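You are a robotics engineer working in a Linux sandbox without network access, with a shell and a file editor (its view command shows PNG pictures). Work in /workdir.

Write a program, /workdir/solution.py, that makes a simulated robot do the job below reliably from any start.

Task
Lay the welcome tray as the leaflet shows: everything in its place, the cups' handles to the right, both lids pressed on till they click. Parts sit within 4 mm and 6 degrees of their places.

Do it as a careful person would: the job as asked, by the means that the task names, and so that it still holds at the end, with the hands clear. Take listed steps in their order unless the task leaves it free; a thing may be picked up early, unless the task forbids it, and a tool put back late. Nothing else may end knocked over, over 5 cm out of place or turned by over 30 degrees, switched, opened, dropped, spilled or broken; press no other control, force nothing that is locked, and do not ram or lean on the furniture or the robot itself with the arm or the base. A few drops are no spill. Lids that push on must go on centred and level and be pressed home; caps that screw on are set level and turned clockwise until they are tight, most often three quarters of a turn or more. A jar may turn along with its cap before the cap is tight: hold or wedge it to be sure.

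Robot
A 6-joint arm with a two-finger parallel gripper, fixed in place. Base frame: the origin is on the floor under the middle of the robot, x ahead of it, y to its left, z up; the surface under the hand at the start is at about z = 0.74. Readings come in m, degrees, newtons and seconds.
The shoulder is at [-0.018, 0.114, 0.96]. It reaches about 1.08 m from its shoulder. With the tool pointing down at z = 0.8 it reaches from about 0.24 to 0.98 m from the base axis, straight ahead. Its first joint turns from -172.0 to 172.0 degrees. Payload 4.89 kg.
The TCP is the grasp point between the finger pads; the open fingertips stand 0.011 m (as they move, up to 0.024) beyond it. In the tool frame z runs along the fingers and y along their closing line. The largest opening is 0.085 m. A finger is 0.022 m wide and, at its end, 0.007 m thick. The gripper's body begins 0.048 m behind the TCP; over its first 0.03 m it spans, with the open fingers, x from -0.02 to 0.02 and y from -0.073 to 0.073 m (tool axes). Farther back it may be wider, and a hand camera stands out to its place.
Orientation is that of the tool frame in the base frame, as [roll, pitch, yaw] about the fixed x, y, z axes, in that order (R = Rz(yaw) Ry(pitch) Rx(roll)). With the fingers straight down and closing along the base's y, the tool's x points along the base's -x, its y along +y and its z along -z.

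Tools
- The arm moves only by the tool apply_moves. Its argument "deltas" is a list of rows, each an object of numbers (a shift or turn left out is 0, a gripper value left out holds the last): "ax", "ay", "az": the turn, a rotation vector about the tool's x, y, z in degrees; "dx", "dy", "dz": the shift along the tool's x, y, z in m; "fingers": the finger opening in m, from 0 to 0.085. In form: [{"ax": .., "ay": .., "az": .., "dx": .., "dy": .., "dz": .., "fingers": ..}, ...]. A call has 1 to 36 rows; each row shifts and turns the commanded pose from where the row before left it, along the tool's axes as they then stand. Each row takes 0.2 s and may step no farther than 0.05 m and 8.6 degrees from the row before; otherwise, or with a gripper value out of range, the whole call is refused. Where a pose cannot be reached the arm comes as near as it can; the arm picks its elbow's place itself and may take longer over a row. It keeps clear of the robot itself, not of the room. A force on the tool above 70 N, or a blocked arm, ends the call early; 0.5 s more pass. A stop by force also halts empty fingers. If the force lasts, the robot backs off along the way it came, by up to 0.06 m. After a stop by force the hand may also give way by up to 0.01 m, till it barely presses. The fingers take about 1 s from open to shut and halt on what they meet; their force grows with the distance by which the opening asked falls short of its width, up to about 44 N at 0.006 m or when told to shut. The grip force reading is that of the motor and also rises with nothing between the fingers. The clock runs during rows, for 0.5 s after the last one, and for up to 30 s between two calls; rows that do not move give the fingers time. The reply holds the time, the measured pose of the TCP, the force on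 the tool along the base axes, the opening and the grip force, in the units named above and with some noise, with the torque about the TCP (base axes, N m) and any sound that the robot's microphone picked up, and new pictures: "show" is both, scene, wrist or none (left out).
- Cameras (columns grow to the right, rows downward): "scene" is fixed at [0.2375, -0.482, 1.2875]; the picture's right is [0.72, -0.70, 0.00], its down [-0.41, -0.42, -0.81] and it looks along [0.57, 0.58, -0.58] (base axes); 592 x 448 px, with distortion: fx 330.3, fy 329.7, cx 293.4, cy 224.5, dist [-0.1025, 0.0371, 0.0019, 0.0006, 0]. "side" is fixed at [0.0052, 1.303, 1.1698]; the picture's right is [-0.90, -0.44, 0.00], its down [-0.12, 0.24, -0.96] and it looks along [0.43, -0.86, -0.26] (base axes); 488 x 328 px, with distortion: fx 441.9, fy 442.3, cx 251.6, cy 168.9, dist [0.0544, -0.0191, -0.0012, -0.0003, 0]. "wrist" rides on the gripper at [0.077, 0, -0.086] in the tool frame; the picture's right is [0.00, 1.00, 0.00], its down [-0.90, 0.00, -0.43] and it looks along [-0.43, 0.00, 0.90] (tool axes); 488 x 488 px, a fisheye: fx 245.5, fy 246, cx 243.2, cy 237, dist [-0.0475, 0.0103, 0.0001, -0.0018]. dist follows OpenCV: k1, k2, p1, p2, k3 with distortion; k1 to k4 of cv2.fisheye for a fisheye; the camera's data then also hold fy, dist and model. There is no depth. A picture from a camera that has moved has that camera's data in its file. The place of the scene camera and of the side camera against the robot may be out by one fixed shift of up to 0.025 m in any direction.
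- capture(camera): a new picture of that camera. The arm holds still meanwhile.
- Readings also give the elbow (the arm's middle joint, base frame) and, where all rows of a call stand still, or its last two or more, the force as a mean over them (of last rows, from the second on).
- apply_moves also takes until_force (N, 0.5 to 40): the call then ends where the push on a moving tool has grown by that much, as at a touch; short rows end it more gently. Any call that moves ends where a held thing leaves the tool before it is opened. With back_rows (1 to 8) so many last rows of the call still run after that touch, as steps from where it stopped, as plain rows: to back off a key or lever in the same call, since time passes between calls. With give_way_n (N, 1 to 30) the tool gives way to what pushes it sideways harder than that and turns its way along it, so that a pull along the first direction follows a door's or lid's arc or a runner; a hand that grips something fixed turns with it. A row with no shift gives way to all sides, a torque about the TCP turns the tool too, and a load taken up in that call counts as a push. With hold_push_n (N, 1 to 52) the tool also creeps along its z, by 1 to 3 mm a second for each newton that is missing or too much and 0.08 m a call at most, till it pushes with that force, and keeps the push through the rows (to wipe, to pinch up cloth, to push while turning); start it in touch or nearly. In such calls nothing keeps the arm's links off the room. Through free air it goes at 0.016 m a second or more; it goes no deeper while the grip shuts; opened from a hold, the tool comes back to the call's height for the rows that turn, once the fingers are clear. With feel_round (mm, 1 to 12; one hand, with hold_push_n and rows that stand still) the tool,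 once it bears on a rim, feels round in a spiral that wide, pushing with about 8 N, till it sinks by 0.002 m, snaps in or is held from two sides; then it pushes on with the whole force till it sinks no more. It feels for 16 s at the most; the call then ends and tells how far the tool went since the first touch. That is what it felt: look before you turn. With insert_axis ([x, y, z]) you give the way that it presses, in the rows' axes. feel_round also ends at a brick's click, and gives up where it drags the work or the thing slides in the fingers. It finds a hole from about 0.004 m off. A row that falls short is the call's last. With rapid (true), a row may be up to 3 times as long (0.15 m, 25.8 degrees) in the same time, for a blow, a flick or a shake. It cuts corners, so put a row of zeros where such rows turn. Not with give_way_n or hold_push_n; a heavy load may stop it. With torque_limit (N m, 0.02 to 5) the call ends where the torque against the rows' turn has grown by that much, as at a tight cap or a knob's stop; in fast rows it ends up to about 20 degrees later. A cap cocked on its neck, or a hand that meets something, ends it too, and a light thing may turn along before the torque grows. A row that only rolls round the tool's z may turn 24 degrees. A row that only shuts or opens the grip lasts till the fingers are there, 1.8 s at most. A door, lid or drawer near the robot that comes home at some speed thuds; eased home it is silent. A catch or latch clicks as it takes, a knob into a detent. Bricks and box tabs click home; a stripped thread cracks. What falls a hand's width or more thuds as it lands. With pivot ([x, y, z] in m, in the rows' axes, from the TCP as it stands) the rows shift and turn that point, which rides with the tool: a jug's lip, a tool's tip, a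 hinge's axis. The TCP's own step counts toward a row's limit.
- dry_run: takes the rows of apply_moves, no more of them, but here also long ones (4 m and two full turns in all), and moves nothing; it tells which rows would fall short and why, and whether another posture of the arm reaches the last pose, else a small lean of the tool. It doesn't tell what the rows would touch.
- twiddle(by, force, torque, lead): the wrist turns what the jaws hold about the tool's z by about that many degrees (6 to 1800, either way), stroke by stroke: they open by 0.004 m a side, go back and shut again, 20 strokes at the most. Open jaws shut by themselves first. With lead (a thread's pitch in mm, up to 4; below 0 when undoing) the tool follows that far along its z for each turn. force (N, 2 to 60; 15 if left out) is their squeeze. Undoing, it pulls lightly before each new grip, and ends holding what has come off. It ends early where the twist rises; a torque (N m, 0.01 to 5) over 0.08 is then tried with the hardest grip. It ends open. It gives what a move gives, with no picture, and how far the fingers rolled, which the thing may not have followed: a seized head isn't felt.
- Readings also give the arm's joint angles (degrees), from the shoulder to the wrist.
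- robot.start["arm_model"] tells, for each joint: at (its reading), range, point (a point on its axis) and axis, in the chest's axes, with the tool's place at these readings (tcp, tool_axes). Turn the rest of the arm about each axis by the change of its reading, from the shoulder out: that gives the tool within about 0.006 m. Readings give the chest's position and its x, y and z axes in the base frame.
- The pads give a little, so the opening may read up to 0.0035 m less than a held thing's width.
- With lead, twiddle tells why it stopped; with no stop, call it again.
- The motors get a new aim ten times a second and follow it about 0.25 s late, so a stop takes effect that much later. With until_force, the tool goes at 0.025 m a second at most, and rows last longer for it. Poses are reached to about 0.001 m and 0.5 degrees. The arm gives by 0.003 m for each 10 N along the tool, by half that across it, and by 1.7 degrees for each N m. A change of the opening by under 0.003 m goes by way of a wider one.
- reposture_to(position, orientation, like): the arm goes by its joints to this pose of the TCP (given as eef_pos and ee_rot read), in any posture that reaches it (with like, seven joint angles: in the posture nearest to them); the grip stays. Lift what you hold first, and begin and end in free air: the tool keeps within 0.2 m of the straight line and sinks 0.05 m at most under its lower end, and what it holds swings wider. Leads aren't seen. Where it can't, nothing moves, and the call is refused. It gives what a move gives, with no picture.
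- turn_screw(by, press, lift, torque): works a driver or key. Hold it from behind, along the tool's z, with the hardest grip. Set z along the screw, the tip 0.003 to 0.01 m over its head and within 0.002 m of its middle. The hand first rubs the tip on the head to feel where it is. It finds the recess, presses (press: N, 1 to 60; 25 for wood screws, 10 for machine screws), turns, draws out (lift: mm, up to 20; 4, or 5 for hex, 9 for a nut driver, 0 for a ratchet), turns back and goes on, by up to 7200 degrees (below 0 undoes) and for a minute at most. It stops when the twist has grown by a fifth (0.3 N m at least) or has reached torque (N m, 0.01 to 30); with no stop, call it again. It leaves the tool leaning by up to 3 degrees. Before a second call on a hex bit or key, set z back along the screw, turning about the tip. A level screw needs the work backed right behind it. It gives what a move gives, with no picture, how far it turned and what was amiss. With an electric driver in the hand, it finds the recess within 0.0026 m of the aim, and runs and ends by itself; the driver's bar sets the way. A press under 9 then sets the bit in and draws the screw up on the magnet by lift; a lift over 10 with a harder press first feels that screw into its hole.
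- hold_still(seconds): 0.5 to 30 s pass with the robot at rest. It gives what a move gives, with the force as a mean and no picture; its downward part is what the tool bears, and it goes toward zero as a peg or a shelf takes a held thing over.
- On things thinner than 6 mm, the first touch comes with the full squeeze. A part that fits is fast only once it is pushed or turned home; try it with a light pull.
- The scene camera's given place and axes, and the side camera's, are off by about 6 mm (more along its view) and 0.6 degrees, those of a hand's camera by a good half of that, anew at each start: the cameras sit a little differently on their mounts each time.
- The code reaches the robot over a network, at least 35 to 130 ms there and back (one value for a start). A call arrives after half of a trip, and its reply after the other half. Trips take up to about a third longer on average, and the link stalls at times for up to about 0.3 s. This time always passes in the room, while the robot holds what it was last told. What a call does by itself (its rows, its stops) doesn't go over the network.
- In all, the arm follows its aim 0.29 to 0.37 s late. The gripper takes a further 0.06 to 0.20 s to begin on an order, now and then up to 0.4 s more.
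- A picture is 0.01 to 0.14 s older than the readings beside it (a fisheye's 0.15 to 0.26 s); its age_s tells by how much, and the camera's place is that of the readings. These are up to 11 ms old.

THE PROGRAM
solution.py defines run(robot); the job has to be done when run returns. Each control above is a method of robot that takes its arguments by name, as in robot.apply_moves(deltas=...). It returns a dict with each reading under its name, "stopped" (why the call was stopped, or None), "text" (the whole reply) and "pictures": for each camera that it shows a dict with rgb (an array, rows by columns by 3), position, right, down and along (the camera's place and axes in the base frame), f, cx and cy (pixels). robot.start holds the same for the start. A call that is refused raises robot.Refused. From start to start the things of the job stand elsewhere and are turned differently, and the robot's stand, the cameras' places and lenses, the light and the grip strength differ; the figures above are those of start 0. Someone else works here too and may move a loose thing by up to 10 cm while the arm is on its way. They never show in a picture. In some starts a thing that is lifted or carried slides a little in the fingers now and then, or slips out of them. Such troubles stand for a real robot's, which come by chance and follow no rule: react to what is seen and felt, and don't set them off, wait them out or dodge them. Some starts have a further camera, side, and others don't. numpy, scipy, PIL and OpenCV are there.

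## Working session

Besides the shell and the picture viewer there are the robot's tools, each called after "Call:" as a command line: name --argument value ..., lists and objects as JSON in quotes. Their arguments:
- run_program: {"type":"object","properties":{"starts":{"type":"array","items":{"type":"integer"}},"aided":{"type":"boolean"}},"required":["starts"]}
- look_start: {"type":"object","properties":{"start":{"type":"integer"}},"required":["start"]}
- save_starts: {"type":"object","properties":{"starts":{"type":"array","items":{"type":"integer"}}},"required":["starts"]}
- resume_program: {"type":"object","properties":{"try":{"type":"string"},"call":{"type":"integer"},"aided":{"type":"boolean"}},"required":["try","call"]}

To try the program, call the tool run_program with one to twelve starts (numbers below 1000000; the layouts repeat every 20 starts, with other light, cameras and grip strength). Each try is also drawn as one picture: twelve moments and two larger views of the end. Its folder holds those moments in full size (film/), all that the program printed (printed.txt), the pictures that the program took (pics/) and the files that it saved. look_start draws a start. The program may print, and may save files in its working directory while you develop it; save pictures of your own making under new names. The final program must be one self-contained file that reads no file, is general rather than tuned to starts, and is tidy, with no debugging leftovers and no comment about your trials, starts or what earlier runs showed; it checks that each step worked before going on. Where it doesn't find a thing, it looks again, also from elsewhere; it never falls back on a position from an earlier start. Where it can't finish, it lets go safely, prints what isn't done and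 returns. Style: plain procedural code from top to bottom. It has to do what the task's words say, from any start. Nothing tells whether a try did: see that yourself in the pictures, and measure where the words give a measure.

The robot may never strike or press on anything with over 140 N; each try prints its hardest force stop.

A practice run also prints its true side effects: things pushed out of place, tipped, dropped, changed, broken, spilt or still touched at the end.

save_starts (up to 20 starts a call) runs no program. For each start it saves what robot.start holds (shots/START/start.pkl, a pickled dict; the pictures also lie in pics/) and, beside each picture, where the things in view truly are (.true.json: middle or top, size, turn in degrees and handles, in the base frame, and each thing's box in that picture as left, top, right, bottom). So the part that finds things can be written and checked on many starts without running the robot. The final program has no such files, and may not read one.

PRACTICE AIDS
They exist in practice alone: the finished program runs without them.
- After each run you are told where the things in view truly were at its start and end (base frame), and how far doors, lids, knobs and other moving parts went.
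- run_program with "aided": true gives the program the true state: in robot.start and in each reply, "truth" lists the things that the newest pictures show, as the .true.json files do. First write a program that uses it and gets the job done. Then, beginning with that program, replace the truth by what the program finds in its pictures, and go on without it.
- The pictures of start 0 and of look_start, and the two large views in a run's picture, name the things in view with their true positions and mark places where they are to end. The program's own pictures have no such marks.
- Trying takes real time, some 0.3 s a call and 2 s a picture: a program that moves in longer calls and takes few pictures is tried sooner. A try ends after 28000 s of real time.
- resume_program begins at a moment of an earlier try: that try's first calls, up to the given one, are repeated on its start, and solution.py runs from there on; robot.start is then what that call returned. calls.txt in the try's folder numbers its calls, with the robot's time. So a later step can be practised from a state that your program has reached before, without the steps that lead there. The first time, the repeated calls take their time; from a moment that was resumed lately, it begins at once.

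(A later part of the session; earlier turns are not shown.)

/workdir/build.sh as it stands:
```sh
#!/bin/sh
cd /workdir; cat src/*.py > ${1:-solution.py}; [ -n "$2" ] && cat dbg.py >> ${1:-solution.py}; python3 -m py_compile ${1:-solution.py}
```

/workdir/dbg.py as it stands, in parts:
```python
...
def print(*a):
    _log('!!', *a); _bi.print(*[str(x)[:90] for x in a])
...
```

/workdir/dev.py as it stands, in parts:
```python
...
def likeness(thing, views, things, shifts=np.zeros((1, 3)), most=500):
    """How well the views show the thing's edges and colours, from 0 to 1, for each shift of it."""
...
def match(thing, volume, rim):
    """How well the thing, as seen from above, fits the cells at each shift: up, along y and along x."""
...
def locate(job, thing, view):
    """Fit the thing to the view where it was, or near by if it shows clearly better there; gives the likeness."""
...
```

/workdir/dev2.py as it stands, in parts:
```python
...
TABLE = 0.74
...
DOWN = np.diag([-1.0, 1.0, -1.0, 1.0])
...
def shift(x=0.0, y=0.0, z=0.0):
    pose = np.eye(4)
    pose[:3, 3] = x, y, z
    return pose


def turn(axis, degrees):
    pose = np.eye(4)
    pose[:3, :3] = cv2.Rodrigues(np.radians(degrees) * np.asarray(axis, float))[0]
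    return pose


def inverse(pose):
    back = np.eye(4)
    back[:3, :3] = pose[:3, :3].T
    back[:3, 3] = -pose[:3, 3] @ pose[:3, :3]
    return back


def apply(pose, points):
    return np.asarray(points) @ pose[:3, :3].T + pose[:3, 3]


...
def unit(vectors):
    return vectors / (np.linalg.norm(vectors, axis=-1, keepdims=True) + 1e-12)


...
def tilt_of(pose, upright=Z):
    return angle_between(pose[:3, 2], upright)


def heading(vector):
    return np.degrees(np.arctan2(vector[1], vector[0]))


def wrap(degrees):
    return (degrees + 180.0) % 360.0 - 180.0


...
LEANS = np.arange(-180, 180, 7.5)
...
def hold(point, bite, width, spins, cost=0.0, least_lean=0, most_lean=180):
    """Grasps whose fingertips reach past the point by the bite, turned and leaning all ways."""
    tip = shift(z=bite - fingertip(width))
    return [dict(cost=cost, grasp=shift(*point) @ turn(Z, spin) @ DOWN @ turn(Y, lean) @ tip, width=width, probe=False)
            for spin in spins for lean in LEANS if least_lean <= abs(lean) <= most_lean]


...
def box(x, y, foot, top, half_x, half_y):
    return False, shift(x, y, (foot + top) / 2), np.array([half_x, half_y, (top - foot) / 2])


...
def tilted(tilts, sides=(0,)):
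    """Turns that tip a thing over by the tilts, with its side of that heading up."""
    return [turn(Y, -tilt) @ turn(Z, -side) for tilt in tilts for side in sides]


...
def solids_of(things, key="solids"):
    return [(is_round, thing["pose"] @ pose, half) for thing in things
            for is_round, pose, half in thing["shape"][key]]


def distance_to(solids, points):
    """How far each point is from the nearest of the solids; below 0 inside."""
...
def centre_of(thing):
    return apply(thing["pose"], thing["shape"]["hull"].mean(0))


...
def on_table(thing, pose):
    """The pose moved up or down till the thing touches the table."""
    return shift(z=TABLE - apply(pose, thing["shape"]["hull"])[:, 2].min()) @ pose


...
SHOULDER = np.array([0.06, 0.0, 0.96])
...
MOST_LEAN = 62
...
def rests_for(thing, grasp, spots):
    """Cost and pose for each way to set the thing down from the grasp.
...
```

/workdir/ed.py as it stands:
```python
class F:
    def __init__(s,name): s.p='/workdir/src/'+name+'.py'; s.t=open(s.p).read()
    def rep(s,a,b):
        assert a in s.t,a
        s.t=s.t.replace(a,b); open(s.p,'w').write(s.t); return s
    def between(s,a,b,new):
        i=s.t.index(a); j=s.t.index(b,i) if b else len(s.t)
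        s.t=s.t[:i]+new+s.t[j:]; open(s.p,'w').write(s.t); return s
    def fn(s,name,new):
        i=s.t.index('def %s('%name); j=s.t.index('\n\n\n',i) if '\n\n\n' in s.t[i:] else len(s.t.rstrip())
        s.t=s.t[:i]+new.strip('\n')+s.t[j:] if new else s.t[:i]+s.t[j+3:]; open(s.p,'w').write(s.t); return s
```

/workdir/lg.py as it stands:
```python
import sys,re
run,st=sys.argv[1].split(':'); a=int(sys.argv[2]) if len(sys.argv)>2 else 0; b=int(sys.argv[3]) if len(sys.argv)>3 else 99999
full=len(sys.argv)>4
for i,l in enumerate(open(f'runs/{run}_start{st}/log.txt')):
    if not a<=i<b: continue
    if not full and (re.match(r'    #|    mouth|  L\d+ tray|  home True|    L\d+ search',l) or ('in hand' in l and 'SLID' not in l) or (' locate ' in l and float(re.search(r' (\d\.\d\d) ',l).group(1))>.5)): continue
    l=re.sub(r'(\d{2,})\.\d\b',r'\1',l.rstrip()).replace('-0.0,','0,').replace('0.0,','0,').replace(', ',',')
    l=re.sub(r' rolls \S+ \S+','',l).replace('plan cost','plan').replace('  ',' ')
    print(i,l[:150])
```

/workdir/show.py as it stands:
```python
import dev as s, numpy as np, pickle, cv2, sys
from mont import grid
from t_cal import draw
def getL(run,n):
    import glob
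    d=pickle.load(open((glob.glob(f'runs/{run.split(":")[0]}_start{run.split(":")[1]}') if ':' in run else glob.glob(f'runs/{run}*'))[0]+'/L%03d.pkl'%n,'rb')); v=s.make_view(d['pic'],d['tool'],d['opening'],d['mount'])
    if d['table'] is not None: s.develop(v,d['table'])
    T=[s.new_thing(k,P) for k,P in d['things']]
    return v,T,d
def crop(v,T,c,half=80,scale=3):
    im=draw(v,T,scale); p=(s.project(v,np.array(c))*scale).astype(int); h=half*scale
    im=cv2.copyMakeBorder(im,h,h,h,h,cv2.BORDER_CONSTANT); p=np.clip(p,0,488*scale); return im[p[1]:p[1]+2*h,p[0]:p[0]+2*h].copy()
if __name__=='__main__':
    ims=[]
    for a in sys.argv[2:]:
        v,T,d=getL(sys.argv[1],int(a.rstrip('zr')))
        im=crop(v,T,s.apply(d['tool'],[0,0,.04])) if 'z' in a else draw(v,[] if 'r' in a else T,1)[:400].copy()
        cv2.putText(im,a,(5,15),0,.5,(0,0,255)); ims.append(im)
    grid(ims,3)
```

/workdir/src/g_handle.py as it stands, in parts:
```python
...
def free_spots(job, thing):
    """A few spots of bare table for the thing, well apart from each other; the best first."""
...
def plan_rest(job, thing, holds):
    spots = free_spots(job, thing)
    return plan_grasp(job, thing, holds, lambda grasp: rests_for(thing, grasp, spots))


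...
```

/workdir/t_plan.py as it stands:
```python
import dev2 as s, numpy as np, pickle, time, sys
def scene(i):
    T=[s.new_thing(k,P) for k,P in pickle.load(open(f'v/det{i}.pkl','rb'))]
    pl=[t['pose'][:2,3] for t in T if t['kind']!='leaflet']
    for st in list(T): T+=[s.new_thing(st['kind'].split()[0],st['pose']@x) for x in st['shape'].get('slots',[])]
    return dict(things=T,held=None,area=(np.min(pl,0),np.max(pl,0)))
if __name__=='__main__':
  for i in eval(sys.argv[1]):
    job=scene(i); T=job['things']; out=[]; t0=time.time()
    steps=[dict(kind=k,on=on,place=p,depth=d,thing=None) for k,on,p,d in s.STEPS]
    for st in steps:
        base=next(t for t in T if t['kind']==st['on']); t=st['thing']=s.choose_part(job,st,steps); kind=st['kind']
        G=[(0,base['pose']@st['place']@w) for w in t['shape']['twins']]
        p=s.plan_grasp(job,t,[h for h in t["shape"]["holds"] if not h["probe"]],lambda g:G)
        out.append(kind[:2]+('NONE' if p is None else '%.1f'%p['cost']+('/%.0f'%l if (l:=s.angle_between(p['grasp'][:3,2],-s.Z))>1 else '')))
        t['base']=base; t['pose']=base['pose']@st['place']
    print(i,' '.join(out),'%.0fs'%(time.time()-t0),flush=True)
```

```bash
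cd /workdir && export OMP_NUM_THREADS=1 OPENBLAS_NUM_THREADS=1 && cat > e6.py <<'E'
from ed import F
F('g_handle').fn('rests_for','''def rests_for(thing, grasp, spots):
    """Cost and pose for each way to set the thing down from the grasp.

    Upright is best. Else it is left lying or upside down, pointing at the robot, so that the hand can lean to it.
    """
    shape, is_spoon, rests = thing["shape"], thing["kind"] == "spoon", []
    centre, length = shape["hull"].mean(0), Y if is_spoon else Z
    hands = [(DOWN @ turn(Y, lean), 0.002) for lean in LEANS if abs(lean) < MOST_LEAN]
    hands += [(DOWN @ turn(X, roll), 0.008) for roll in (-35, 35) if is_spoon]
    for hand, drop in hands:
        pose = hand @ inverse(grasp)
        pose = on_table(thing, shift(*-apply(pose, centre)) @ pose)
        tilt, height = min(tilt_of(pose @ twin) for twin in shape["twins"]), apply(pose, centre)[2] - TABLE
        righted, lying = tilt < shape["rights"], abs(wrap(4 * tilt)) < 4 and height < centre[2] + 0.008
        for rank, spot in enumerate(spots if righted or lying else []):
            for rest in [shift(*spot[:2], drop) @ turn(Z, yaw) @ pose for yaw in range(0, 360, 45)]:
                extra = 0 if righted else 24 + 200 * height + 4 * unit(spot - SHOULDER) @ rest[:3, :3] @ length
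                rests.append((tilt / 6 + rank / 2 + extra, rest))
    return sorted(rests, key=lambda rest: rest[0])
''')
E
PYTHONPATH=. python3 e6.py; ./build.sh dev2.py; time timeout 500 python3 t43.py "range(12)" spoon pack divider
```

```text
0 div90:90(0/0)>0(45/45)  pac90:0(45/45)  pac180:90(38/53)>0(45/45)  spo90:55(0/35)  spo180:180(0/0)>60(60/60)
1 div90:0(38/53)  pac90:0(45/45)  pac180:90(53/38)>0(45/45)  spo90:55(8/35)  spo180:180(7/8)>60(60/60)
2 div90:0(45/45)  pac90:90(15/15)>0(45/45)  pac180:90(45/45)>0(45/45)  spo90:55(0/35)  spo180:60(60/60)
3 div90:0(30/60)  pac90:7(30/52)  pac180:90(52/38)>0(38/53)  spo90:55(0/35)  spo180:68(52/60)
4 div90:90(0/0)>0(45/45)  pac90:NONE  pac180:90(52/38)>0(45/45)  spo90:55(7/35)  spo180:68(53/60)
5 div90:90(0/0)>0(45/45)  pac90:7(30/52)  pac180:90(38/53)>0(45/45)  spo90:55(0/35)  spo180:180(7/8)>180(0/0)>180(0/0)>180(0/0)
6 div90:0(45/45)  pac90:0(30/60)  pac180:90(38/53)>0(37/53)  spo90:55(0/35)  spo180:180(0/0)>180(0/0)>180(0/0)>180(0/0)
7 div90:0(45/45)  pac90:0(45/45)  pac180:90(53/38)>0(45/45)  spo90:55(0/35)  spo180:180(0/0)>180(0/0)>180(0/0)>180(0/0)
8 div90:0(45/45)  pac90:0(30/60)  pac180:90(53/38)>0(45/45)  spo90:55(0/35)  spo180:180(0/0)>60(60/60)
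9 div90:0(30/60)  pac90:7(30/52)  pac180:90(38/53)>0(45/45)  spo90:55(0/35)  spo180:60(60/60)
10 div90:0(45/45)  pac90:NONE  pac180:NONE  spo90:55(0/35)  spo180:180(23/22)>180(0/0)>180(0/0)>180(0/0)
11 div90:0(45/45)  pac90:0(45/45)  pac180:90(53/38)>0(38/53)  spo90:55(0/35)  spo180:180(0/0)>60(60/60)
real	2m43.777s
user	4m54.499s
sys	0m0.351s
```

```bash
cd /workdir && export OMP_NUM_THREADS=1 OPENBLAS_NUM_THREADS=1 && cat > t44.py <<'E'
from t_plan import *
for i in (6,7):
  job=scene(i); T=job['things']
  t=[t for t in T if t['kind']=='spoon'][0]; O=[o for o in T if o is not t]
  sp=s.free_spots(job,t); print([((x[:2]*1e3).round().tolist(),round(float(s.distance_to(s.solids_of(O),x[None])[0]),3)) for x in sp])
  for spot in sp[:2]:
    out=[]
    for yaw in range(0,360,45):
      t['pose']=s.on_table(t,s.shift(*spot[:2])@s.turn(s.Z,yaw)@s.tilted([180])[0]@s.shift(*-t['shape']['hull'].mean(0)))
      p=s.plan_rest(job,t,t['shape']['holds']); g=p['goal']
      out.append('%.0f:%.0f/%.0f'%(s.wrap(s.heading(t['pose'][:3,1])-s.heading(spot-s.SHOULDER)),s.tilt_of(g),p['cost']))
    print(out)
E
python3 t44.py
```

```text
[([425.0, -336.0], 0.073), ([580.0, -179.0], 0.057), ([638.0, -355.0], 0.081), ([464.0, -120.0], 0.063)]
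['133:60/23', '178:180/55', '-137:180/55', '-92:68/23', '-47:68/24', '-2:180/56', '43:68/23', '88:60/23']
['109:180/56', '154:180/55', '-161:180/56', '-116:68/23', '-71:68/24', '-26:180/56', '19:68/24', '64:68/23']
[([631.0, -138.0], 0.057), ([457.0, 462.0], 0.087), ([727.0, -178.0], 0.057), ([785.0, -58.0], 0.058)]
['104:180/55', '149:180/55', '-166:180/55', '-121:180/55', '-76:180/55', '-31:180/56', '14:68/24', '59:68/23']
['41:68/24', '86:68/23', '131:60/23', '176:180/55', '-139:68/23', '-94:68/23', '-49:68/24', '-4:180/56']
```

```bash
cd /workdir && export OMP_NUM_THREADS=1 OPENBLAS_NUM_THREADS=1 && cat > e7.py <<'E'
from ed import F
F('g_handle').rep('''        for rank, spot in enumerate(spots if righted or lying else []):
''','''        elsewhere = [spot for spot in spots if lying and np.linalg.norm(spot - centre_of(thing)) > 0.06]
        for rank, spot in enumerate(spots if righted else elsewhere):
''')
F('b_models').rep('''0.3, least_lean=30)
    return shape([box(0, 0, 0, 0.072''','''0.3, least_lean=30)
    holds += [dict(one, grasp=shift(z=0.036) @ turn(X, 90) @ one["grasp"]) for one in hold((0, 0, 0), 0.004, 0.072, (0, 180), 2)]
    return shape([box(0, 0, 0, 0.072''')
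E
PYTHONPATH=. python3 e7.py; ./build.sh dev2.py; time timeout 500 python3 t43.py "[4,5,6,7,10,16]" spoon pack
```

```text
4 pac90:0(37/53)  pac180:90(38/53)>0(45/45)  spo90:55(0/35)  spo180:68(53/60)
5 pac90:0(45/45)  pac180:90(52/38)>0(45/45)  spo90:55(7/35)  spo180:68(53/60)
6 pac90:0(45/45)  pac180:NONE  spo90:55(0/35)  spo180:68(52/60)
7 pac90:0(45/45)  pac180:90(45/45)>0(45/45)  spo90:55(7/35)  spo180:180(0/0)>180(0/0)>180(0/0)>180(0/0)
10 pac90:7(30/52)  pac180:NONE  spo90:55(0/35)  spo180:68(53/60)
16 pac90:90(8/8)>0(45/45)  pac180:90(52/38)>0(45/45)  spo90:55(0/35)  spo180:180(0/0)>180(0/0)>180(0/0)>180(0/0)
real	1m7.505s
user	2m1.900s
sys	0m0.295s
```

```bash
cd /workdir && export OMP_NUM_THREADS=1 OPENBLAS_NUM_THREADS=1 && ./build.sh dev.py && cat > t45.py <<'E'
from show import *
import re,glob
for f in sorted(glob.glob('runs/016_start*/log.txt')):
    st=f.split('start')[1].split('/')[0]
    for l in open(f):
        m=re.match(r'  L(\d+) (locate  spoon (\S+)|in hand (\S+))',l)
        if not m: continue
        v,T,d=getL('016:'+st,int(m.group(1)))
        if m.group(3):
            p=np.array(eval(l.split(' at ')[1]))/1e3; t=min([t for t in T if t['kind']=='spoon'],key=lambda t:np.linalg.norm(t['pose'][:3,3]-p))
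            r=s.locate(dict(things=T),t,v); print(st,'locate was',m.group(3),'now %.2f'%r,((t['pose'][:3,3]-p)*1e3).round(1),end=' | ')
        elif T[d['held'][0]]['kind']=='spoon': print('hand was',m.group(4),'now %.2f'%s.likeness(T[d['held'][0]],[v],T)[0],end=' | ')
    print()
E
python3 t45.py; cat t_det.py | head -30
```

```text
11 locate was 0.87 now 0.85 [ 0.1 -0.  -0. ] | hand was 0.63>0.63 now 0.62 | 11 locate was 0.86 now 0.81 [-0. -0. -0.] | 11 locate was 0.87 now 0.86 [-0.  0. -0.] | hand was 0.69>0.69 now 0.67 | 11 locate was 0.91 now 0.88 [-0.   0.1 -0. ] | 11 locate was 0.80 now 0.77 [ 0.  -0.1 -0. ] | 11 locate was 0.80 now 0.79 [ 0.   0.1 -0. ] | 
14 locate was 0.87 now 0.86 [ 0.  0. -0.] | hand was 0.61>0.61 now 0.52 | 14 locate was 0.88 now 0.84 [-0.  0.  0.] | 14 locate was 0.87 now 0.87 [ 0.  0. -0.] | hand was 0.70>0.70 now 0.67 | 14 locate was 0.90 now 0.87 [ 0. -0.  0.] | 14 locate was 0.71 now 0.71 [0.1 0.  0. ] | 14 locate was 0.82 now 0.79 [0.  0.2 0. ] | 
15 locate was 0.77 now 0.75 [-0.  0.  0.] | hand was 0.71>0.71 now 0.71 | 15 locate was 0.83 now 0.81 [-0. -0. -0.] | 15 locate was 0.77 now 0.76 [0. 0. 0.] | hand was 0.65>0.65 now 0.65 | 15 locate was 0.83 now 0.82 [-0.1 -0.  -0. ] | 15 locate was 0.77 now 0.75 [-0. -0. -0.] | 15 locate was 0.77 now 0.75 [-0.1 -0.  -0. ] | 
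8 locate was 0.67 now 0.60 [-0.1  0.3 -0. ] | 8 locate was 0.86 now 0.87 [-0.  -0.1 -0. ] | hand was 0.67>0.67 now 0.66 | 8 locate was 0.85 now 0.81 [ 0.1 -0.   0. ] | 8 locate was 0.88 now 0.86 [-0. -0. -0.] | hand was 0.72>0.72 now 0.70 | 8 locate was 0.91 now 0.88 [ 0. -0.  0.] | 8 locate was 0.73 now 0.71 [-0. -0.  0.] | 8 locate was 0.80 now 0.78 [0.  0.1 0. ] | 
from t_cal import *
import sys
W=pickle.load(open('fitted.pkl','rb')); M=pickle.load(open('mounts.pkl','rb'))
for i in eval(sys.argv[1]):
    V,tab=load(i); vs=[V[n] for n in NAMES[:6]]; t0=time.time(); R=[s.shift(z=s.TABLE)]
    tray=s.search('tray',[V[n] for n in ('s0','s5','s4')],[],(0.6,0),0.7)
    m=s.fit_mount([tray],[V[n] for n in ('s5','c0','c1','c2','s2','s0','s4')],np.eye(4),(7,5,3,2,1.5))
    for v in V.values(): s.mount_view(v,m)
    T=[tray]; out=['%.2f'%tray['likeness'],str((s.to_twist(s.inverse(M[i])@m)[:3]*1000).round(1))]
    for k in ['leaflet','red pack','green pack','yellow pack','cup','cup','coffee canister','sugar canister']+['milk']*4+['rack','lid','lid','divider stand','spoon stand']:
        t=s.search(k,vs,T,*((tray['pose'][:3,3]+[.33,0,0],.25) if k=='leaflet' else (tray['pose'][:3,3],.65)))
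        tag=''
        if 'pose' in t:
            T.append(t)
            if 'slots' in t['shape']: k=k.split()[0]; P0=t['pose']@t['shape']['slots'][0]
            else: P0=t['pose']
            d=[(np.linalg.norm((P-P0)[:2,3]),P) for kk,P in W[i] if kk==k]
            if d:
                d,P=min(d,key=lambda a:a[0]); per=t['shape']['period']; a=s.heading(P0[:,0])-s.heading(P[:,0])
                tag='' if k=='milk' and d>.05 else '' if d<0.003 and (not per or abs((a+per/2)%per-per/2)<4) else '!%.0f/%.0f'%(d*1000,s.wrap(a))
        out.append('%s%.2f%s'%(k[:2],t['likeness'],tag))
    t1=time.time(); m2=s.fit_mount([t for t in T if t['likeness']>.6],[V[n] for n in NAMES[:9]],m,(3,2,1.5)); d=s.to_twist(s.inverse(m)@m2); out+=[str((d[:3]*1000).round(1)),str(np.degrees(d[3:]).round(2)),'%.0fs'%(time.time()-t1)]
    pickle.dump(m2,open(f'v/m{i}.pkl','wb'))
    print(i,' '.join(out),'%.0fs'%(time.time()-t0),flush=True)
    pickle.dump([(t['kind'],t['pose']) for t in T],open(f'v/det{i}.pkl','wb'))
```

```bash
cd /workdir && export OMP_NUM_THREADS=1 OPENBLAS_NUM_THREADS=1 && ./build.sh solution.py dbg && cat harn_inj.py >> solution.py && cat >> solution.py <<'E'
_RATE = dict(divider=.5, spoon=.4, cup=.3, pack=.15, canister=.2, lid=.2, milk=.1, rack=.15)
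TIME_LIMIT = 1900
E
python3 -m py_compile solution.py; (nohup python3 t_det.py "range(20)" > v/det.txt 2>&1 &)
```

```text
(no output)
```

Call:
run_program --starts '[5,7,9,10,12,13,16,17,18,19]' --aided true

```text
start 5: the program ran to its end; ended at 1931 s after 843 calls; force stops 0; side effects: none; picture: runs/020_start5/film.png
truly, at the start (base frame, m): walnut tray middle [0.631, 0.153, 0.753], turned -92.0 degrees; tea rack middle [0.752, 0.484, 0.758], turned -176.0 degrees; divider middle [0.619, 0.559, 0.771], turned -90.0 degrees; divider middle [0.619, 0.511, 0.771], turned -90.0 degrees; red tea pack middle [0.541, 0.566, 0.776], turned 1.0 degrees; green tea pack middle [0.886, 0.573, 0.776], turned 178.0 degrees; yellow tea pack middle [0.583, 0.454, 0.776], turned 151.0 degrees; brown coffee canister middle [0.739, -0.267, 0.77], turned 143.0 degrees; white sugar canister middle [0.545, -0.34, 0.77], turned 157.0 degrees; teal cup middle [0.795, -0.115, 0.776], turned -73.0 degrees; wood-handled spoon middle [0.582, -0.198, 0.754], turned -90.0 degrees; teal cup middle [0.931, -0.227, 0.776], turned -134.0 degrees; wood-handled spoon middle [0.582, -0.242, 0.754], turned -90.0 degrees; milk portion middle [0.851, 0.641, 0.754], turned 83.0 degrees; milk portion middle [0.824, 0.381, 0.754], turned -85.0 degrees; milk portion middle [0.647, 0.389, 0.754], turned 86.0 degrees
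truly, at the end (base frame, m): walnut tray middle [0.631, 0.153, 0.753], turned -92.0 degrees; tea rack middle [0.723, 0.238, 0.766], turned -92.0 degrees; divider middle [0.723, 0.213, 0.779], turned 88.0 degrees; divider middle [0.724, 0.263, 0.779], turned -92.0 degrees; red tea pack middle [0.726, 0.288, 0.788], turned 88.0 degrees; green tea pack middle [0.723, 0.239, 0.788], turned -92.0 degrees; yellow tea pack middle [0.723, 0.188, 0.788], turned 178.0 degrees; brown coffee canister middle [0.719, 0.099, 0.778], turned 171.0 degrees; white sugar canister middle [0.716, 0.015, 0.778], turned -175.0 degrees; teal cup middle [0.56, 0.277, 0.784], turned -93.0 degrees; wood-handled spoon middle [0.565, 0.195, 0.766], turned -92.0 degrees; teal cup middle [0.554, 0.102, 0.784], turned -92.0 degrees; wood-handled spoon middle [0.715, -0.17, 0.744], turned 45.0 degrees; milk portion middle [0.643, 0.018, 0.762], turned 20.0 degrees; milk portion middle [0.649, 0.197, 0.762], turned -83.0 degrees; milk portion middle [0.651, 0.287, 0.762], turned 69.0 degrees
divider: something has been moved
divider: dropped on purpose
divider: dropped on purpose
red pack: dropped on purpose
milk: dropped on purpose
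cup: dropped on purpose
spoon: dropped on purpose
spoon: dropped on purpose
Giving up: it takes too long
Not done: spoon

start 7: the program ran to its end; ended at 1800 s after 743 calls; force stops 0; side effects: none; picture: runs/020_start7/film.png
truly, at the start (base frame, m): walnut tray middle [0.639, 0.199, 0.753], turned -92.0 degrees; tea rack middle [0.671, 0.553, 0.758], turned -92.0 degrees; divider middle [0.569, 0.609, 0.771], turned -90.0 degrees; divider middle [0.569, 0.561, 0.771], turned -90.0 degrees; red tea pack middle [0.829, 0.567, 0.776], turned 130.0 degrees; green tea pack middle [0.826, 0.472, 0.776], turned -3.0 degrees; yellow tea pack middle [0.651, 0.723, 0.776], turned -82.0 degrees; brown coffee canister middle [0.674, -0.237, 0.77], turned -117.0 degrees; white sugar canister middle [0.703, -0.084, 0.77], turned 74.0 degrees; teal cup middle [0.875, -0.091, 0.776], turned 30.0 degrees; wood-handled spoon middle [0.532, -0.148, 0.754], turned -90.0 degrees; teal cup middle [0.813, -0.211, 0.776], turned -116.0 degrees; wood-handled spoon middle [0.532, -0.192, 0.754], turned -90.0 degrees; milk portion middle [0.479, 0.64, 0.754], turned -168.0 degrees; milk portion middle [0.481, 0.573, 0.754], turned 17.0 degrees; milk portion middle [0.458, 0.241, 0.754], turned 61.0 degrees
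truly, at the end (base frame, m): walnut tray middle [0.639, 0.199, 0.753], turned -92.0 degrees; tea rack middle [0.732, 0.284, 0.766], turned -91.0 degrees; divider middle [0.732, 0.259, 0.779], turned -91.0 degrees; divider middle [0.732, 0.309, 0.779], turned -91.0 degrees; red tea pack middle [0.734, 0.335, 0.788], turned 179.0 degrees; green tea pack middle [0.733, 0.284, 0.788], turned 89.0 degrees; yellow tea pack middle [0.732, 0.234, 0.788], turned -2.0 degrees; brown coffee canister middle [0.728, 0.146, 0.778], turned -71.0 degrees; white sugar canister middle [0.725, 0.061, 0.778], turned 87.0 degrees; teal cup middle [0.564, 0.148, 0.784], turned -87.0 degrees; wood-handled spoon middle [0.574, 0.241, 0.766], turned -91.0 degrees; teal cup middle [0.569, 0.322, 0.784], turned -93.0 degrees; wood-handled spoon middle [0.568, 0.062, 0.766], turned -92.0 degrees; milk portion middle [0.655, 0.153, 0.762], turned 145.0 degrees; milk portion middle [0.657, 0.243, 0.762], turned -15.0 degrees; milk portion middle [0.661, 0.333, 0.762], turned 81.0 degrees
rack: it slipped out of the fingers
divider: dropped on purpose
divider: it slipped out of the fingers
divider: dropped on purpose
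coffee canister: it slipped out of the fingers
milk: the hand touched something
spoon: dropped on purpose
spoon: it slipped out of the fingers
spoon: dropped on purpose
The tray is laid.

start 9: the program ran to its end; ended at 1526 s after 649 calls; force stops 0; side effects: none; picture: runs/020_start9/film.png
truly, at the start (base frame, m): walnut tray middle [0.678, 0.0, 0.753], turned 179.0 degrees; tea rack middle [0.709, 0.389, 0.758], turned -98.0 degrees; divider middle [0.619, 0.459, 0.771], turned -90.0 degrees; divider middle [0.619, 0.411, 0.771], turned -90.0 degrees; red tea pack middle [0.967, 0.309, 0.776], turned -52.0 degrees; green tea pack middle [0.831, 0.348, 0.776], turned 163.0 degrees; yellow tea pack middle [0.756, 0.241, 0.776], turned 125.0 degrees; brown coffee canister middle [0.721, -0.204, 0.77], turned 64.0 degrees; white sugar canister middle [0.635, -0.42, 0.77], turned -31.0 degrees; teal cup middle [0.821, -0.228, 0.776], turned -155.0 degrees; wood-handled spoon middle [0.582, -0.298, 0.754], turned -90.0 degrees; teal cup middle [0.801, -0.379, 0.776], turned -11.0 degrees; wood-handled spoon middle [0.582, -0.342, 0.754], turned -90.0 degrees; milk portion middle [0.516, 0.516, 0.754], turned -173.0 degrees; milk portion middle [0.653, 0.221, 0.754], turned -9.0 degrees; milk portion middle [0.701, 0.56, 0.754], turned 29.0 degrees
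truly, at the end (base frame, m): walnut tray middle [0.678, 0.0, 0.753], turned 179.0 degrees; tea rack middle [0.763, -0.091, 0.766], turned 179.0 degrees; divider middle [0.738, -0.089, 0.779], turned 179.0 degrees; divider middle [0.788, -0.091, 0.779], turned 179.0 degrees; red tea pack middle [0.814, -0.093, 0.788], turned -91.0 degrees; green tea pack middle [0.762, -0.091, 0.788], turned 179.0 degrees; yellow tea pack middle [0.713, -0.089, 0.788], turned 89.0 degrees; brown coffee canister middle [0.626, -0.09, 0.778], turned 79.0 degrees; white sugar canister middle [0.541, -0.087, 0.778], turned -17.0 degrees; teal cup middle [0.8, 0.073, 0.784], turned 178.0 degrees; wood-handled spoon middle [0.718, 0.066, 0.766], turned 179.0 degrees; teal cup middle [0.625, 0.077, 0.784], turned 180.0 degrees; wood-handled spoon middle [0.538, 0.07, 0.766], turned 179.0 degrees; milk portion middle [0.631, -0.015, 0.762], turned 111.0 degrees; milk portion middle [0.723, -0.017, 0.762], turned -86.0 degrees; milk portion middle [0.542, -0.013, 0.762], turned -47.0 degrees
divider: dropped on purpose
red pack: dropped on purpose
cup: dropped on purpose
spoon: dropped on purpose
The tray is laid.

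start 10: the program ran to its end; ended at 1964 s after 869 calls; force stops 0; side effects: none; picture: runs/020_start10/film.png
truly, at the start (base frame, m): walnut tray middle [0.624, 0.15, 0.753], turned -90.0 degrees; tea rack middle [0.669, 0.649, 0.758], turned 102.0 degrees; divider middle [0.569, 0.559, 0.771], turned -90.0 degrees; divider middle [0.569, 0.511, 0.771], turned -90.0 degrees; red tea pack middle [0.808, 0.6, 0.776], turned 163.0 degrees; green tea pack middle [0.528, 0.391, 0.776], turned -116.0 degrees; yellow tea pack middle [0.954, 0.465, 0.776], turned -93.0 degrees; brown coffee canister middle [0.721, -0.184, 0.77], turned -174.0 degrees; white sugar canister middle [0.487, -0.362, 0.77], turned 74.0 degrees; teal cup middle [0.82, -0.164, 0.776], turned 77.0 degrees; wood-handled spoon middle [0.532, -0.198, 0.754], turned -90.0 degrees; teal cup middle [0.587, -0.325, 0.776], turned 171.0 degrees; wood-handled spoon middle [0.532, -0.242, 0.754], turned -90.0 degrees; milk portion middle [0.813, 0.45, 0.754], turned -45.0 degrees; milk portion middle [0.668, 0.42, 0.754], turned -1.0 degrees; milk portion middle [0.678, 0.507, 0.754], turned -91.0 degrees
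truly, at the end (base frame, m): walnut tray middle [0.624, 0.15, 0.753], turned -90.0 degrees; tea rack middle [0.714, 0.238, 0.766], turned 90.0 degrees; divider middle [0.713, 0.214, 0.779], turned -90.0 degrees; divider middle [0.715, 0.264, 0.779], turned 89.0 degrees; red tea pack middle [0.714, 0.29, 0.788], turned 180.0 degrees; green tea pack middle [0.714, 0.239, 0.788], turned -90.0 degrees; yellow tea pack middle [0.714, 0.189, 0.788], turned 0.0 degrees; brown coffee canister middle [0.714, 0.101, 0.778], turned -144.0 degrees; white sugar canister middle [0.597, -0.362, 0.764], turned -135.0 degrees; teal cup middle [0.55, 0.097, 0.784], turned -90.0 degrees; wood-handled spoon middle [0.557, 0.19, 0.766], turned -90.0 degrees; teal cup middle [0.549, 0.27, 0.784], turned -91.0 degrees; wood-handled spoon middle [0.556, 0.01, 0.766], turned -90.0 degrees; milk portion middle [0.642, 0.015, 0.762], turned -75.0 degrees; milk portion middle [0.641, 0.195, 0.762], turned -32.0 degrees; milk portion middle [0.64, 0.105, 0.762], turned -123.0 degrees
divider: it slipped out of the fingers
divider: it slipped out of the fingers
sugar canister: dropped on purpose
milk: it slipped out of the fingers
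cup: dropped on purpose
Giving up: it takes too long
Not done: sugar canister, lid

start 12: the program ran to its end; ended at 1346 s after 603 calls; force stops 0; side effects: none; picture: runs/020_start12/film.png
truly, at the start (base frame, m): walnut tray middle [0.619, 0.111, 0.753], turned -96.0 degrees; tea rack middle [0.608, 0.432, 0.758], turned -86.0 degrees; divider middle [0.519, 0.509, 0.771], turned -90.0 degrees; divider middle [0.519, 0.461, 0.771], turned -90.0 degrees; red tea pack middle [0.449, 0.482, 0.776], turned 180.0 degrees; green tea pack middle [0.717, 0.396, 0.776], turned -63.0 degrees; yellow tea pack middle [0.834, 0.496, 0.776], turned 154.0 degrees; brown coffee canister middle [0.821, -0.171, 0.77], turned 14.0 degrees; white sugar canister middle [0.474, -0.372, 0.77], turned 175.0 degrees; teal cup middle [0.666, -0.228, 0.776], turned -54.0 degrees; wood-handled spoon middle [0.482, -0.248, 0.754], turned -90.0 degrees; teal cup middle [0.639, -0.383, 0.776], turned 27.0 degrees; wood-handled spoon middle [0.482, -0.292, 0.754], turned -90.0 degrees; milk portion middle [0.722, 0.482, 0.754], turned 87.0 degrees; milk portion middle [0.406, 0.285, 0.754], turned -147.0 degrees; milk portion middle [0.439, 0.382, 0.754], turned 164.0 degrees
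truly, at the end (base frame, m): walnut tray middle [0.619, 0.111, 0.753], turned -96.0 degrees; tea rack middle [0.717, 0.191, 0.766], turned -96.0 degrees; divider middle [0.715, 0.165, 0.779], turned -96.0 degrees; divider middle [0.721, 0.216, 0.779], turned 84.0 degrees; red tea pack middle [0.722, 0.241, 0.788], turned -96.0 degrees; green tea pack middle [0.717, 0.19, 0.788], turned -6.0 degrees; yellow tea pack middle [0.713, 0.141, 0.788], turned 175.0 degrees; brown coffee canister middle [0.704, 0.053, 0.778], turned 24.0 degrees; white sugar canister middle [0.696, -0.032, 0.778], turned -145.0 degrees; teal cup middle [0.557, 0.24, 0.784], turned -93.0 degrees; wood-handled spoon middle [0.501, -0.269, 0.749], turned -86.0 degrees; teal cup middle [0.539, 0.064, 0.784], turned -95.0 degrees; wood-handled spoon middle [0.482, -0.292, 0.754], turned -89.0 degrees; milk portion middle [0.622, -0.024, 0.762], turned 36.0 degrees; milk portion middle [0.649, 0.244, 0.762], turned -153.0 degrees; milk portion middle [0.639, 0.155, 0.762], turned 162.0 degrees
rack: dropped on purpose
divider: dropped on purpose
divider: something has shifted
divider: something has shifted
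divider: dropped on purpose
lid: dropped on purpose
lid: dropped on purpose
milk: the fingers missed it
milk: dropped on purpose
spoon: dropped on purpose
Not done: spoon, spoon

start 13: the program ran to its end; ended at 1097 s after 510 calls; force stops 0; side effects: none; picture: runs/020_start13/film.png
truly, at the start (base frame, m): walnut tray middle [0.524, 0.05, 0.753], turned -90.0 degrees; tea rack middle [0.584, 0.424, 0.758], turned 88.0 degrees; divider middle [0.469, 0.459, 0.771], turned -90.0 degrees; divider middle [0.469, 0.411, 0.771], turned -90.0 degrees; red tea pack middle [0.41, 0.313, 0.776], turned -121.0 degrees; green tea pack middle [0.797, 0.209, 0.776], turned 114.0 degrees; yellow tea pack middle [0.782, 0.379, 0.776], turned -51.0 degrees; brown coffee canister middle [0.342, -0.093, 0.77], turned -10.0 degrees; white sugar canister middle [0.568, -0.28, 0.77], turned -87.0 degrees; teal cup middle [0.659, -0.259, 0.776], turned 113.0 degrees; wood-handled spoon middle [0.432, -0.298, 0.754], turned -90.0 degrees; teal cup middle [0.622, -0.407, 0.776], turned 2.0 degrees; wood-handled spoon middle [0.432, -0.342, 0.754], turned -90.0 degrees; milk portion middle [0.574, 0.589, 0.754], turned 140.0 degrees; milk portion middle [0.367, 0.459, 0.754], turned 153.0 degrees; milk portion middle [0.672, 0.467, 0.754], turned -167.0 degrees
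truly, at the end (base frame, m): walnut tray middle [0.524, 0.05, 0.753], turned -90.0 degrees; tea rack middle [0.613, 0.139, 0.766], turned 90.0 degrees; divider middle [0.613, 0.113, 0.779], turned -90.0 degrees; divider middle [0.614, 0.164, 0.779], turned -90.0 degrees; red tea pack middle [0.613, 0.188, 0.788], turned -90.0 degrees; green tea pack middle [0.613, 0.138, 0.788], turned 180.0 degrees; yellow tea pack middle [0.613, 0.088, 0.788], turned 180.0 degrees; brown coffee canister middle [0.614, -0.001, 0.778], turned 20.0 degrees; white sugar canister middle [0.615, -0.086, 0.778], turned -57.0 degrees; teal cup middle [0.45, 0.171, 0.784], turned -91.0 degrees; wood-handled spoon middle [0.459, 0.089, 0.766], turned -90.0 degrees; teal cup middle [0.448, -0.003, 0.784], turned -90.0 degrees; wood-handled spoon middle [0.457, -0.089, 0.766], turned -90.0 degrees; milk portion middle [0.542, -0.084, 0.762], turned 65.0 degrees; milk portion middle [0.54, 0.185, 0.762], turned 108.0 degrees; milk portion middle [0.54, 0.006, 0.762], turned 148.0 degrees
divider: dropped on purpose
milk: dropped on purpose
spoon: dropped on purpose
The tray is laid.

start 16: the program ran to its end; ended at 1575 s after 694 calls; force stops 0; side effects: none; picture: runs/020_start16/film.png
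truly, at the start (base frame, m): walnut tray middle [0.603, 0.092, 0.753], turned -88.0 degrees; tea rack middle [0.655, 0.431, 0.758], turned 108.0 degrees; divider middle [0.519, 0.509, 0.771], turned -90.0 degrees; divider middle [0.519, 0.461, 0.771], turned -90.0 degrees; red tea pack middle [0.876, 0.426, 0.776], turned -155.0 degrees; green tea pack middle [0.786, 0.4, 0.776], turned 139.0 degrees; yellow tea pack middle [0.707, 0.589, 0.776], turned -35.0 degrees; brown coffee canister middle [0.791, -0.156, 0.77], turned 106.0 degrees; white sugar canister middle [0.47, -0.398, 0.77], turned -13.0 degrees; teal cup middle [0.612, -0.198, 0.776], turned -74.0 degrees; wood-handled spoon middle [0.482, -0.248, 0.754], turned -90.0 degrees; teal cup middle [0.656, -0.361, 0.776], turned -9.0 degrees; wood-handled spoon middle [0.482, -0.292, 0.754], turned -90.0 degrees; milk portion middle [0.407, 0.164, 0.754], turned -7.0 degrees; milk portion middle [0.463, 0.608, 0.754], turned 142.0 degrees; milk portion middle [0.541, 0.389, 0.754], turned -29.0 degrees
truly, at the end (base frame, m): walnut tray middle [0.603, 0.092, 0.753], turned -88.0 degrees; tea rack middle [0.69, 0.182, 0.766], turned 92.0 degrees; divider middle [0.691, 0.156, 0.779], turned 92.0 degrees; divider middle [0.69, 0.206, 0.779], turned 92.0 degrees; red tea pack middle [0.689, 0.231, 0.788], turned -89.0 degrees; green tea pack middle [0.691, 0.181, 0.788], turned -179.0 degrees; yellow tea pack middle [0.692, 0.132, 0.788], turned -178.0 degrees; brown coffee canister middle [0.694, 0.044, 0.778], turned 108.0 degrees; white sugar canister middle [0.698, -0.042, 0.778], turned 63.0 degrees; teal cup middle [0.525, 0.21, 0.784], turned -89.0 degrees; wood-handled spoon middle [0.535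, 0.129, 0.766], turned -88.0 degrees; teal cup middle [0.531, 0.035, 0.784], turned -88.0 degrees; wood-handled spoon middle [0.541, -0.051, 0.766], turned -88.0 degrees; milk portion middle [0.615, 0.226, 0.762], turned 10.0 degrees; milk portion middle [0.623, -0.042, 0.762], turned 84.0 degrees; milk portion middle [0.621, 0.048, 0.762], turned -72.0 degrees
divider: dropped on purpose
divider: the fingers missed it
divider: something has shifted
divider: dropped on purpose
sugar canister: dropped on purpose
lid: dropped on purpose
cup: dropped on purpose
The tray is laid.

start 17: the program ran to its end; ended at 1144 s after 536 calls; force stops 0; side effects: none; picture: runs/020_start17/film.png
truly, at the start (base frame, m): walnut tray middle [0.599, 0.093, 0.753], turned -87.0 degrees; tea rack middle [0.604, 0.596, 0.758], turned 57.0 degrees; divider middle [0.519, 0.459, 0.771], turned -90.0 degrees; divider middle [0.519, 0.411, 0.771], turned -90.0 degrees; red tea pack middle [0.662, 0.46, 0.776], turned 29.0 degrees; green tea pack middle [0.822, 0.368, 0.776], turned -6.0 degrees; yellow tea pack middle [0.831, 0.508, 0.776], turned -178.0 degrees; brown coffee canister middle [0.488, -0.418, 0.77], turned -103.0 degrees; white sugar canister middle [0.603, -0.256, 0.77], turned -83.0 degrees; teal cup middle [0.732, -0.199, 0.776], turned -114.0 degrees; wood-handled spoon middle [0.482, -0.298, 0.754], turned -90.0 degrees; teal cup middle [0.61, -0.404, 0.776], turned -3.0 degrees; wood-handled spoon middle [0.482, -0.342, 0.754], turned -90.0 degrees; milk portion middle [0.467, 0.356, 0.754], turned 41.0 degrees; milk portion middle [0.398, 0.294, 0.754], turned -132.0 degrees; milk portion middle [0.686, 0.392, 0.754], turned 160.0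 degrees
truly, at the end (base frame, m): walnut tray middle [0.599, 0.093, 0.753], turned -87.0 degrees; tea rack middle [0.685, 0.185, 0.766], turned 93.0 degrees; divider middle [0.687, 0.16, 0.779], turned 93.0 degrees; divider middle [0.684, 0.209, 0.779], turned -87.0 degrees; red tea pack middle [0.684, 0.234, 0.788], turned 93.0 degrees; green tea pack middle [0.685, 0.183, 0.788], turned 3.0 degrees; yellow tea pack middle [0.687, 0.136, 0.788], turned 93.0 degrees; brown coffee canister middle [0.691, 0.046, 0.778], turned 129.0 degrees; white sugar canister middle [0.696, -0.036, 0.778], turned -65.0 degrees; teal cup middle [0.526, 0.037, 0.784], turned -88.0 degrees; wood-handled spoon middle [0.532, 0.129, 0.766], turned -87.0 degrees; teal cup middle [0.519, 0.212, 0.784], turned -87.0 degrees; wood-handled spoon middle [0.539, -0.049, 0.766], turned -87.0 degrees; milk portion middle [0.619, 0.049, 0.762], turned -1.0 degrees; milk portion middle [0.61, 0.229, 0.762], turned -160.0 degrees; milk portion middle [0.623, -0.04, 0.762], turned 133.0 degrees
divider: dropped on purpose
coffee canister: dropped on purpose
sugar canister: dropped on purpose
The tray is laid.

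start 18: the program ran to its end; ended at 1673 s after 724 calls; force stops 0; side effects: none; picture: runs/020_start18/film.png
truly, at the start (base frame, m): walnut tray middle [0.628, 0.106, 0.753], turned 90.0 degrees; tea rack middle [0.717, 0.427, 0.758], turned -99.0 degrees; divider middle [0.619, 0.509, 0.771], turned -90.0 degrees; divider middle [0.619, 0.461, 0.771], turned -90.0 degrees; red tea pack middle [0.959, 0.463, 0.776], turned -56.0 degrees; green tea pack middle [0.855, 0.28, 0.776], turned -5.0 degrees; yellow tea pack middle [0.931, 0.384, 0.776], turned 13.0 degrees; brown coffee canister middle [0.647, -0.409, 0.77], turned -95.0 degrees; white sugar canister middle [0.967, -0.171, 0.77], turned 37.0 degrees; teal cup middle [0.825, -0.176, 0.776], turned -85.0 degrees; wood-handled spoon middle [0.582, -0.248, 0.754], turned -90.0 degrees; teal cup middle [0.802, -0.301, 0.776], turned 112.0 degrees; wood-handled spoon middle [0.582, -0.292, 0.754], turned -90.0 degrees; milk portion middle [0.68, 0.643, 0.754], turned 126.0 degrees; milk portion middle [0.628, 0.386, 0.754], turned 126.0 degrees; milk portion middle [0.819, 0.47, 0.754], turned 57.0 degrees
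truly, at the end (base frame, m): walnut tray middle [0.628, 0.106, 0.753], turned 90.0 degrees; tea rack middle [0.539, 0.018, 0.766], turned -90.0 degrees; divider middle [0.539, 0.044, 0.779], turned -90.0 degrees; divider middle [0.54, -0.007, 0.779], turned -89.0 degrees; red tea pack middle [0.54, -0.032, 0.788], turned -180.0 degrees; green tea pack middle [0.539, 0.017, 0.788], turned -90.0 degrees; yellow tea pack middle [0.54, 0.069, 0.788], turned -90.0 degrees; brown coffee canister middle [0.538, 0.155, 0.778], turned -125.0 degrees; white sugar canister middle [0.536, 0.239, 0.778], turned 37.0 degrees; teal cup middle [0.704, -0.015, 0.784], turned 91.0 degrees; wood-handled spoon middle [0.696, 0.066, 0.766], turned 90.0 degrees; teal cup middle [0.702, 0.159, 0.784], turned 91.0 degrees; wood-handled spoon middle [0.694, 0.245, 0.766], turned 90.0 degrees; milk portion middle [0.61, 0.241, 0.762], turned 117.0 degrees; milk portion middle [0.611, -0.03, 0.762], turned 83.0 degrees; milk portion middle [0.611, 0.15, 0.762], turned 27.0 degrees
rack: the hand touched something
divider: dropped on purpose
green pack: dropped on purpose
coffee canister: dropped on purpose
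coffee canister: it slipped out of the fingers
milk: dropped on purpose
milk: dropped on purpose
cup: it slipped out of the fingers
The tray is laid.

start 19: the program ran to its end; ended at 1426 s after 620 calls; force stops 0; side effects: none; picture: runs/020_start19/film.png
truly, at the start (base frame, m): walnut tray middle [0.584, 0.108, 0.753], turned -87.0 degrees; tea rack middle [0.453, 0.616, 0.758], turned 170.0 degrees; divider middle [0.519, 0.509, 0.771], turned -90.0 degrees; divider middle [0.519, 0.461, 0.771], turned -90.0 degrees; red tea pack middle [0.668, 0.518, 0.776], turned -141.0 degrees; green tea pack middle [0.777, 0.376, 0.776], turned 165.0 degrees; yellow tea pack middle [0.593, 0.537, 0.776], turned -73.0 degrees; brown coffee canister middle [0.816, -0.276, 0.77], turned -35.0 degrees; white sugar canister middle [0.553, -0.347, 0.77], turned 87.0 degrees; teal cup middle [0.793, -0.179, 0.776], turned -5.0 degrees; wood-handled spoon middle [0.482, -0.248, 0.754], turned -90.0 degrees; teal cup middle [0.652, -0.186, 0.776], turned 99.0 degrees; wood-handled spoon middle [0.482, -0.292, 0.754], turned -90.0 degrees; milk portion middle [0.662, 0.362, 0.754], turned 172.0 degrees; milk portion middle [0.674, 0.432, 0.754], turned 48.0 degrees; milk portion middle [0.411, 0.348, 0.754], turned -169.0 degrees
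truly, at the end (base frame, m): walnut tray middle [0.584, 0.108, 0.753], turned -87.0 degrees; tea rack middle [0.668, 0.201, 0.766], turned -86.0 degrees; divider middle [0.67, 0.177, 0.779], turned -86.0 degrees; divider middle [0.667, 0.226, 0.779], turned -87.0 degrees; red tea pack middle [0.665, 0.252, 0.788], turned -87.0 degrees; green tea pack middle [0.668, 0.201, 0.788], turned -87.0 degrees; yellow tea pack middle [0.671, 0.152, 0.788], turned -177.0 degrees; brown coffee canister middle [0.678, 0.063, 0.778], turned -16.0 degrees; white sugar canister middle [0.682, -0.021, 0.778], turned 121.0 degrees; teal cup middle [0.513, 0.05, 0.784], turned -86.0 degrees; wood-handled spoon middle [0.516, 0.143, 0.766], turned -86.0 degrees; teal cup middle [0.502, 0.225, 0.784], turned -87.0 degrees; wood-handled spoon middle [0.526, -0.037, 0.766], turned -87.0 degrees; milk portion middle [0.603, 0.064, 0.762], turned 145.0 degrees; milk portion middle [0.609, -0.026, 0.762], turned 7.0 degrees; milk portion middle [0.592, 0.244, 0.762], turned -179.0 degrees
rack: dropped on purpose
divider: dropped on purpose
divider: the hand touched something
divider: the hand touched something
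cup: dropped on purpose
cup: dropped on purpose
The tray is laid.
```

```bash
cd /workdir; cat v/det.txt | cut -c1-200 | awk '{print $1, $(NF-9), $(NF-8), $(NF-7), $(NF-6), $(NF-5)}' | head -0; grep -o "sp0\.[0-9]*[^ ]*" v/det.txt | tr '\n' ' '; echo; python3 lg.py 020:5 | sed -n '/STEP spoon/,$p' | head -70
```

```text
sp0.74 sp0.76 sp0.74 sp0.77 sp0.77 sp0.79 sp0.75 sp0.77 sp0.64!14/2 sp0.77 sp0.74 sp0.74 sp0.74 sp0.72 sp0.75 sp0.76 sp0.75 sp0.76 sp0.77 sp0.73 
305 STEP spoon #646 t1443
306  plan 1.8 lean 7>7 tilt 0>0 at [0,-28,23] w 0.012 open 0.028 from [581,-198,750] 1s
309 DROPPED spoon
310 !! spoon: dropped on purpose
311 STEP spoon #662 t1470
313  L166 FOUND True spoon tilt 29 [596,-197,755] moved [5.8,1.5,-45] truth err [0.7,-0.4,-0.3] tilt 28
314  NO PLAN spoon 0s
315  ASIDE spoon #671
316  plan 5.5 lean 29>0 tilt 29>0 at [0,-21,26] w 0.012 open 0.021 from [587,-201,752] 3s
324  L173 FOUND True spoon tilt 0 [746,-162,744] moved [-0.6,0.5,-2.0] truth err [0.2,-0.5,0.5] tilt 0
325 STEP spoon #697 t1551
326  plan 3.9 lean 8>7 tilt 0>0 at [0,-28,25] w 0.012 open 0.028 from [740,-156,740] 2s
336  inspect True [0.1,1.0,0.0] [0,0,-0.6]
337 STEP spoon #717 t1616
338  plan 0.4 lean 0>0 tilt 0>0 at [0,-26,24] w 0.012 open 0.028 from [581,-242,750] 0s
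341 DROPPED spoon
342 !! spoon: dropped on purpose
343 STEP spoon #733 t1643
345  L184 FOUND True spoon tilt 0 [568,-229,748] moved [-22,3.3,-54] truth err [0,0.1,-0.3] tilt 0
346  NO PLAN spoon 2s
347  ASIDE spoon #742
348  plan 3.0 lean 0>0 tilt 0>0 at [0,-46,25] w 0.012 open 0.028 from [571,-237,744] 1s
356  L191 FOUND True spoon tilt 0 [708,-162,744] moved [-0.2,0.3,-2.0] truth err [-0.7,1.0,0.5] tilt 0
357 STEP spoon #768 t1729
358  NO PLAN spoon 3s
359  ASIDE spoon #768
360  plan 2.4 lean 0>0 tilt 0>0 at [0,-21,26] w 0.012 open 0.028 from [714,-169,740] 1s
368  L198 FOUND True spoon tilt 0 [707,-162,744] moved [-0.4,0.6,-2.0] truth err [0,0.2,0.5] tilt 0
369 STEP spoon #794 t1801
370  NO PLAN spoon 2s
371  ASIDE spoon #794
372  plan 2.4 lean 0>0 tilt 0>0 at [0,-21,26] w 0.012 open 0.028 from [714,-168,740] 1s
380  L205 FOUND True spoon tilt 0 [708,-163,744] moved [0.1,0.1,-2.0] truth err [-0.4,0.7,0.5] tilt 0
381 STEP spoon #821 t1868
382  NO PLAN spoon 3s
383  ASIDE spoon #821
384  plan 2.4 lean 0>0 tilt 0>0 at [0,-21,26] w 0.012 open 0.028 from [714,-169,740] 2s
391 !! Giving up: it takes too long
392 !! Not done: spoon
393 END calls 844 looks 208 cpu 644
```

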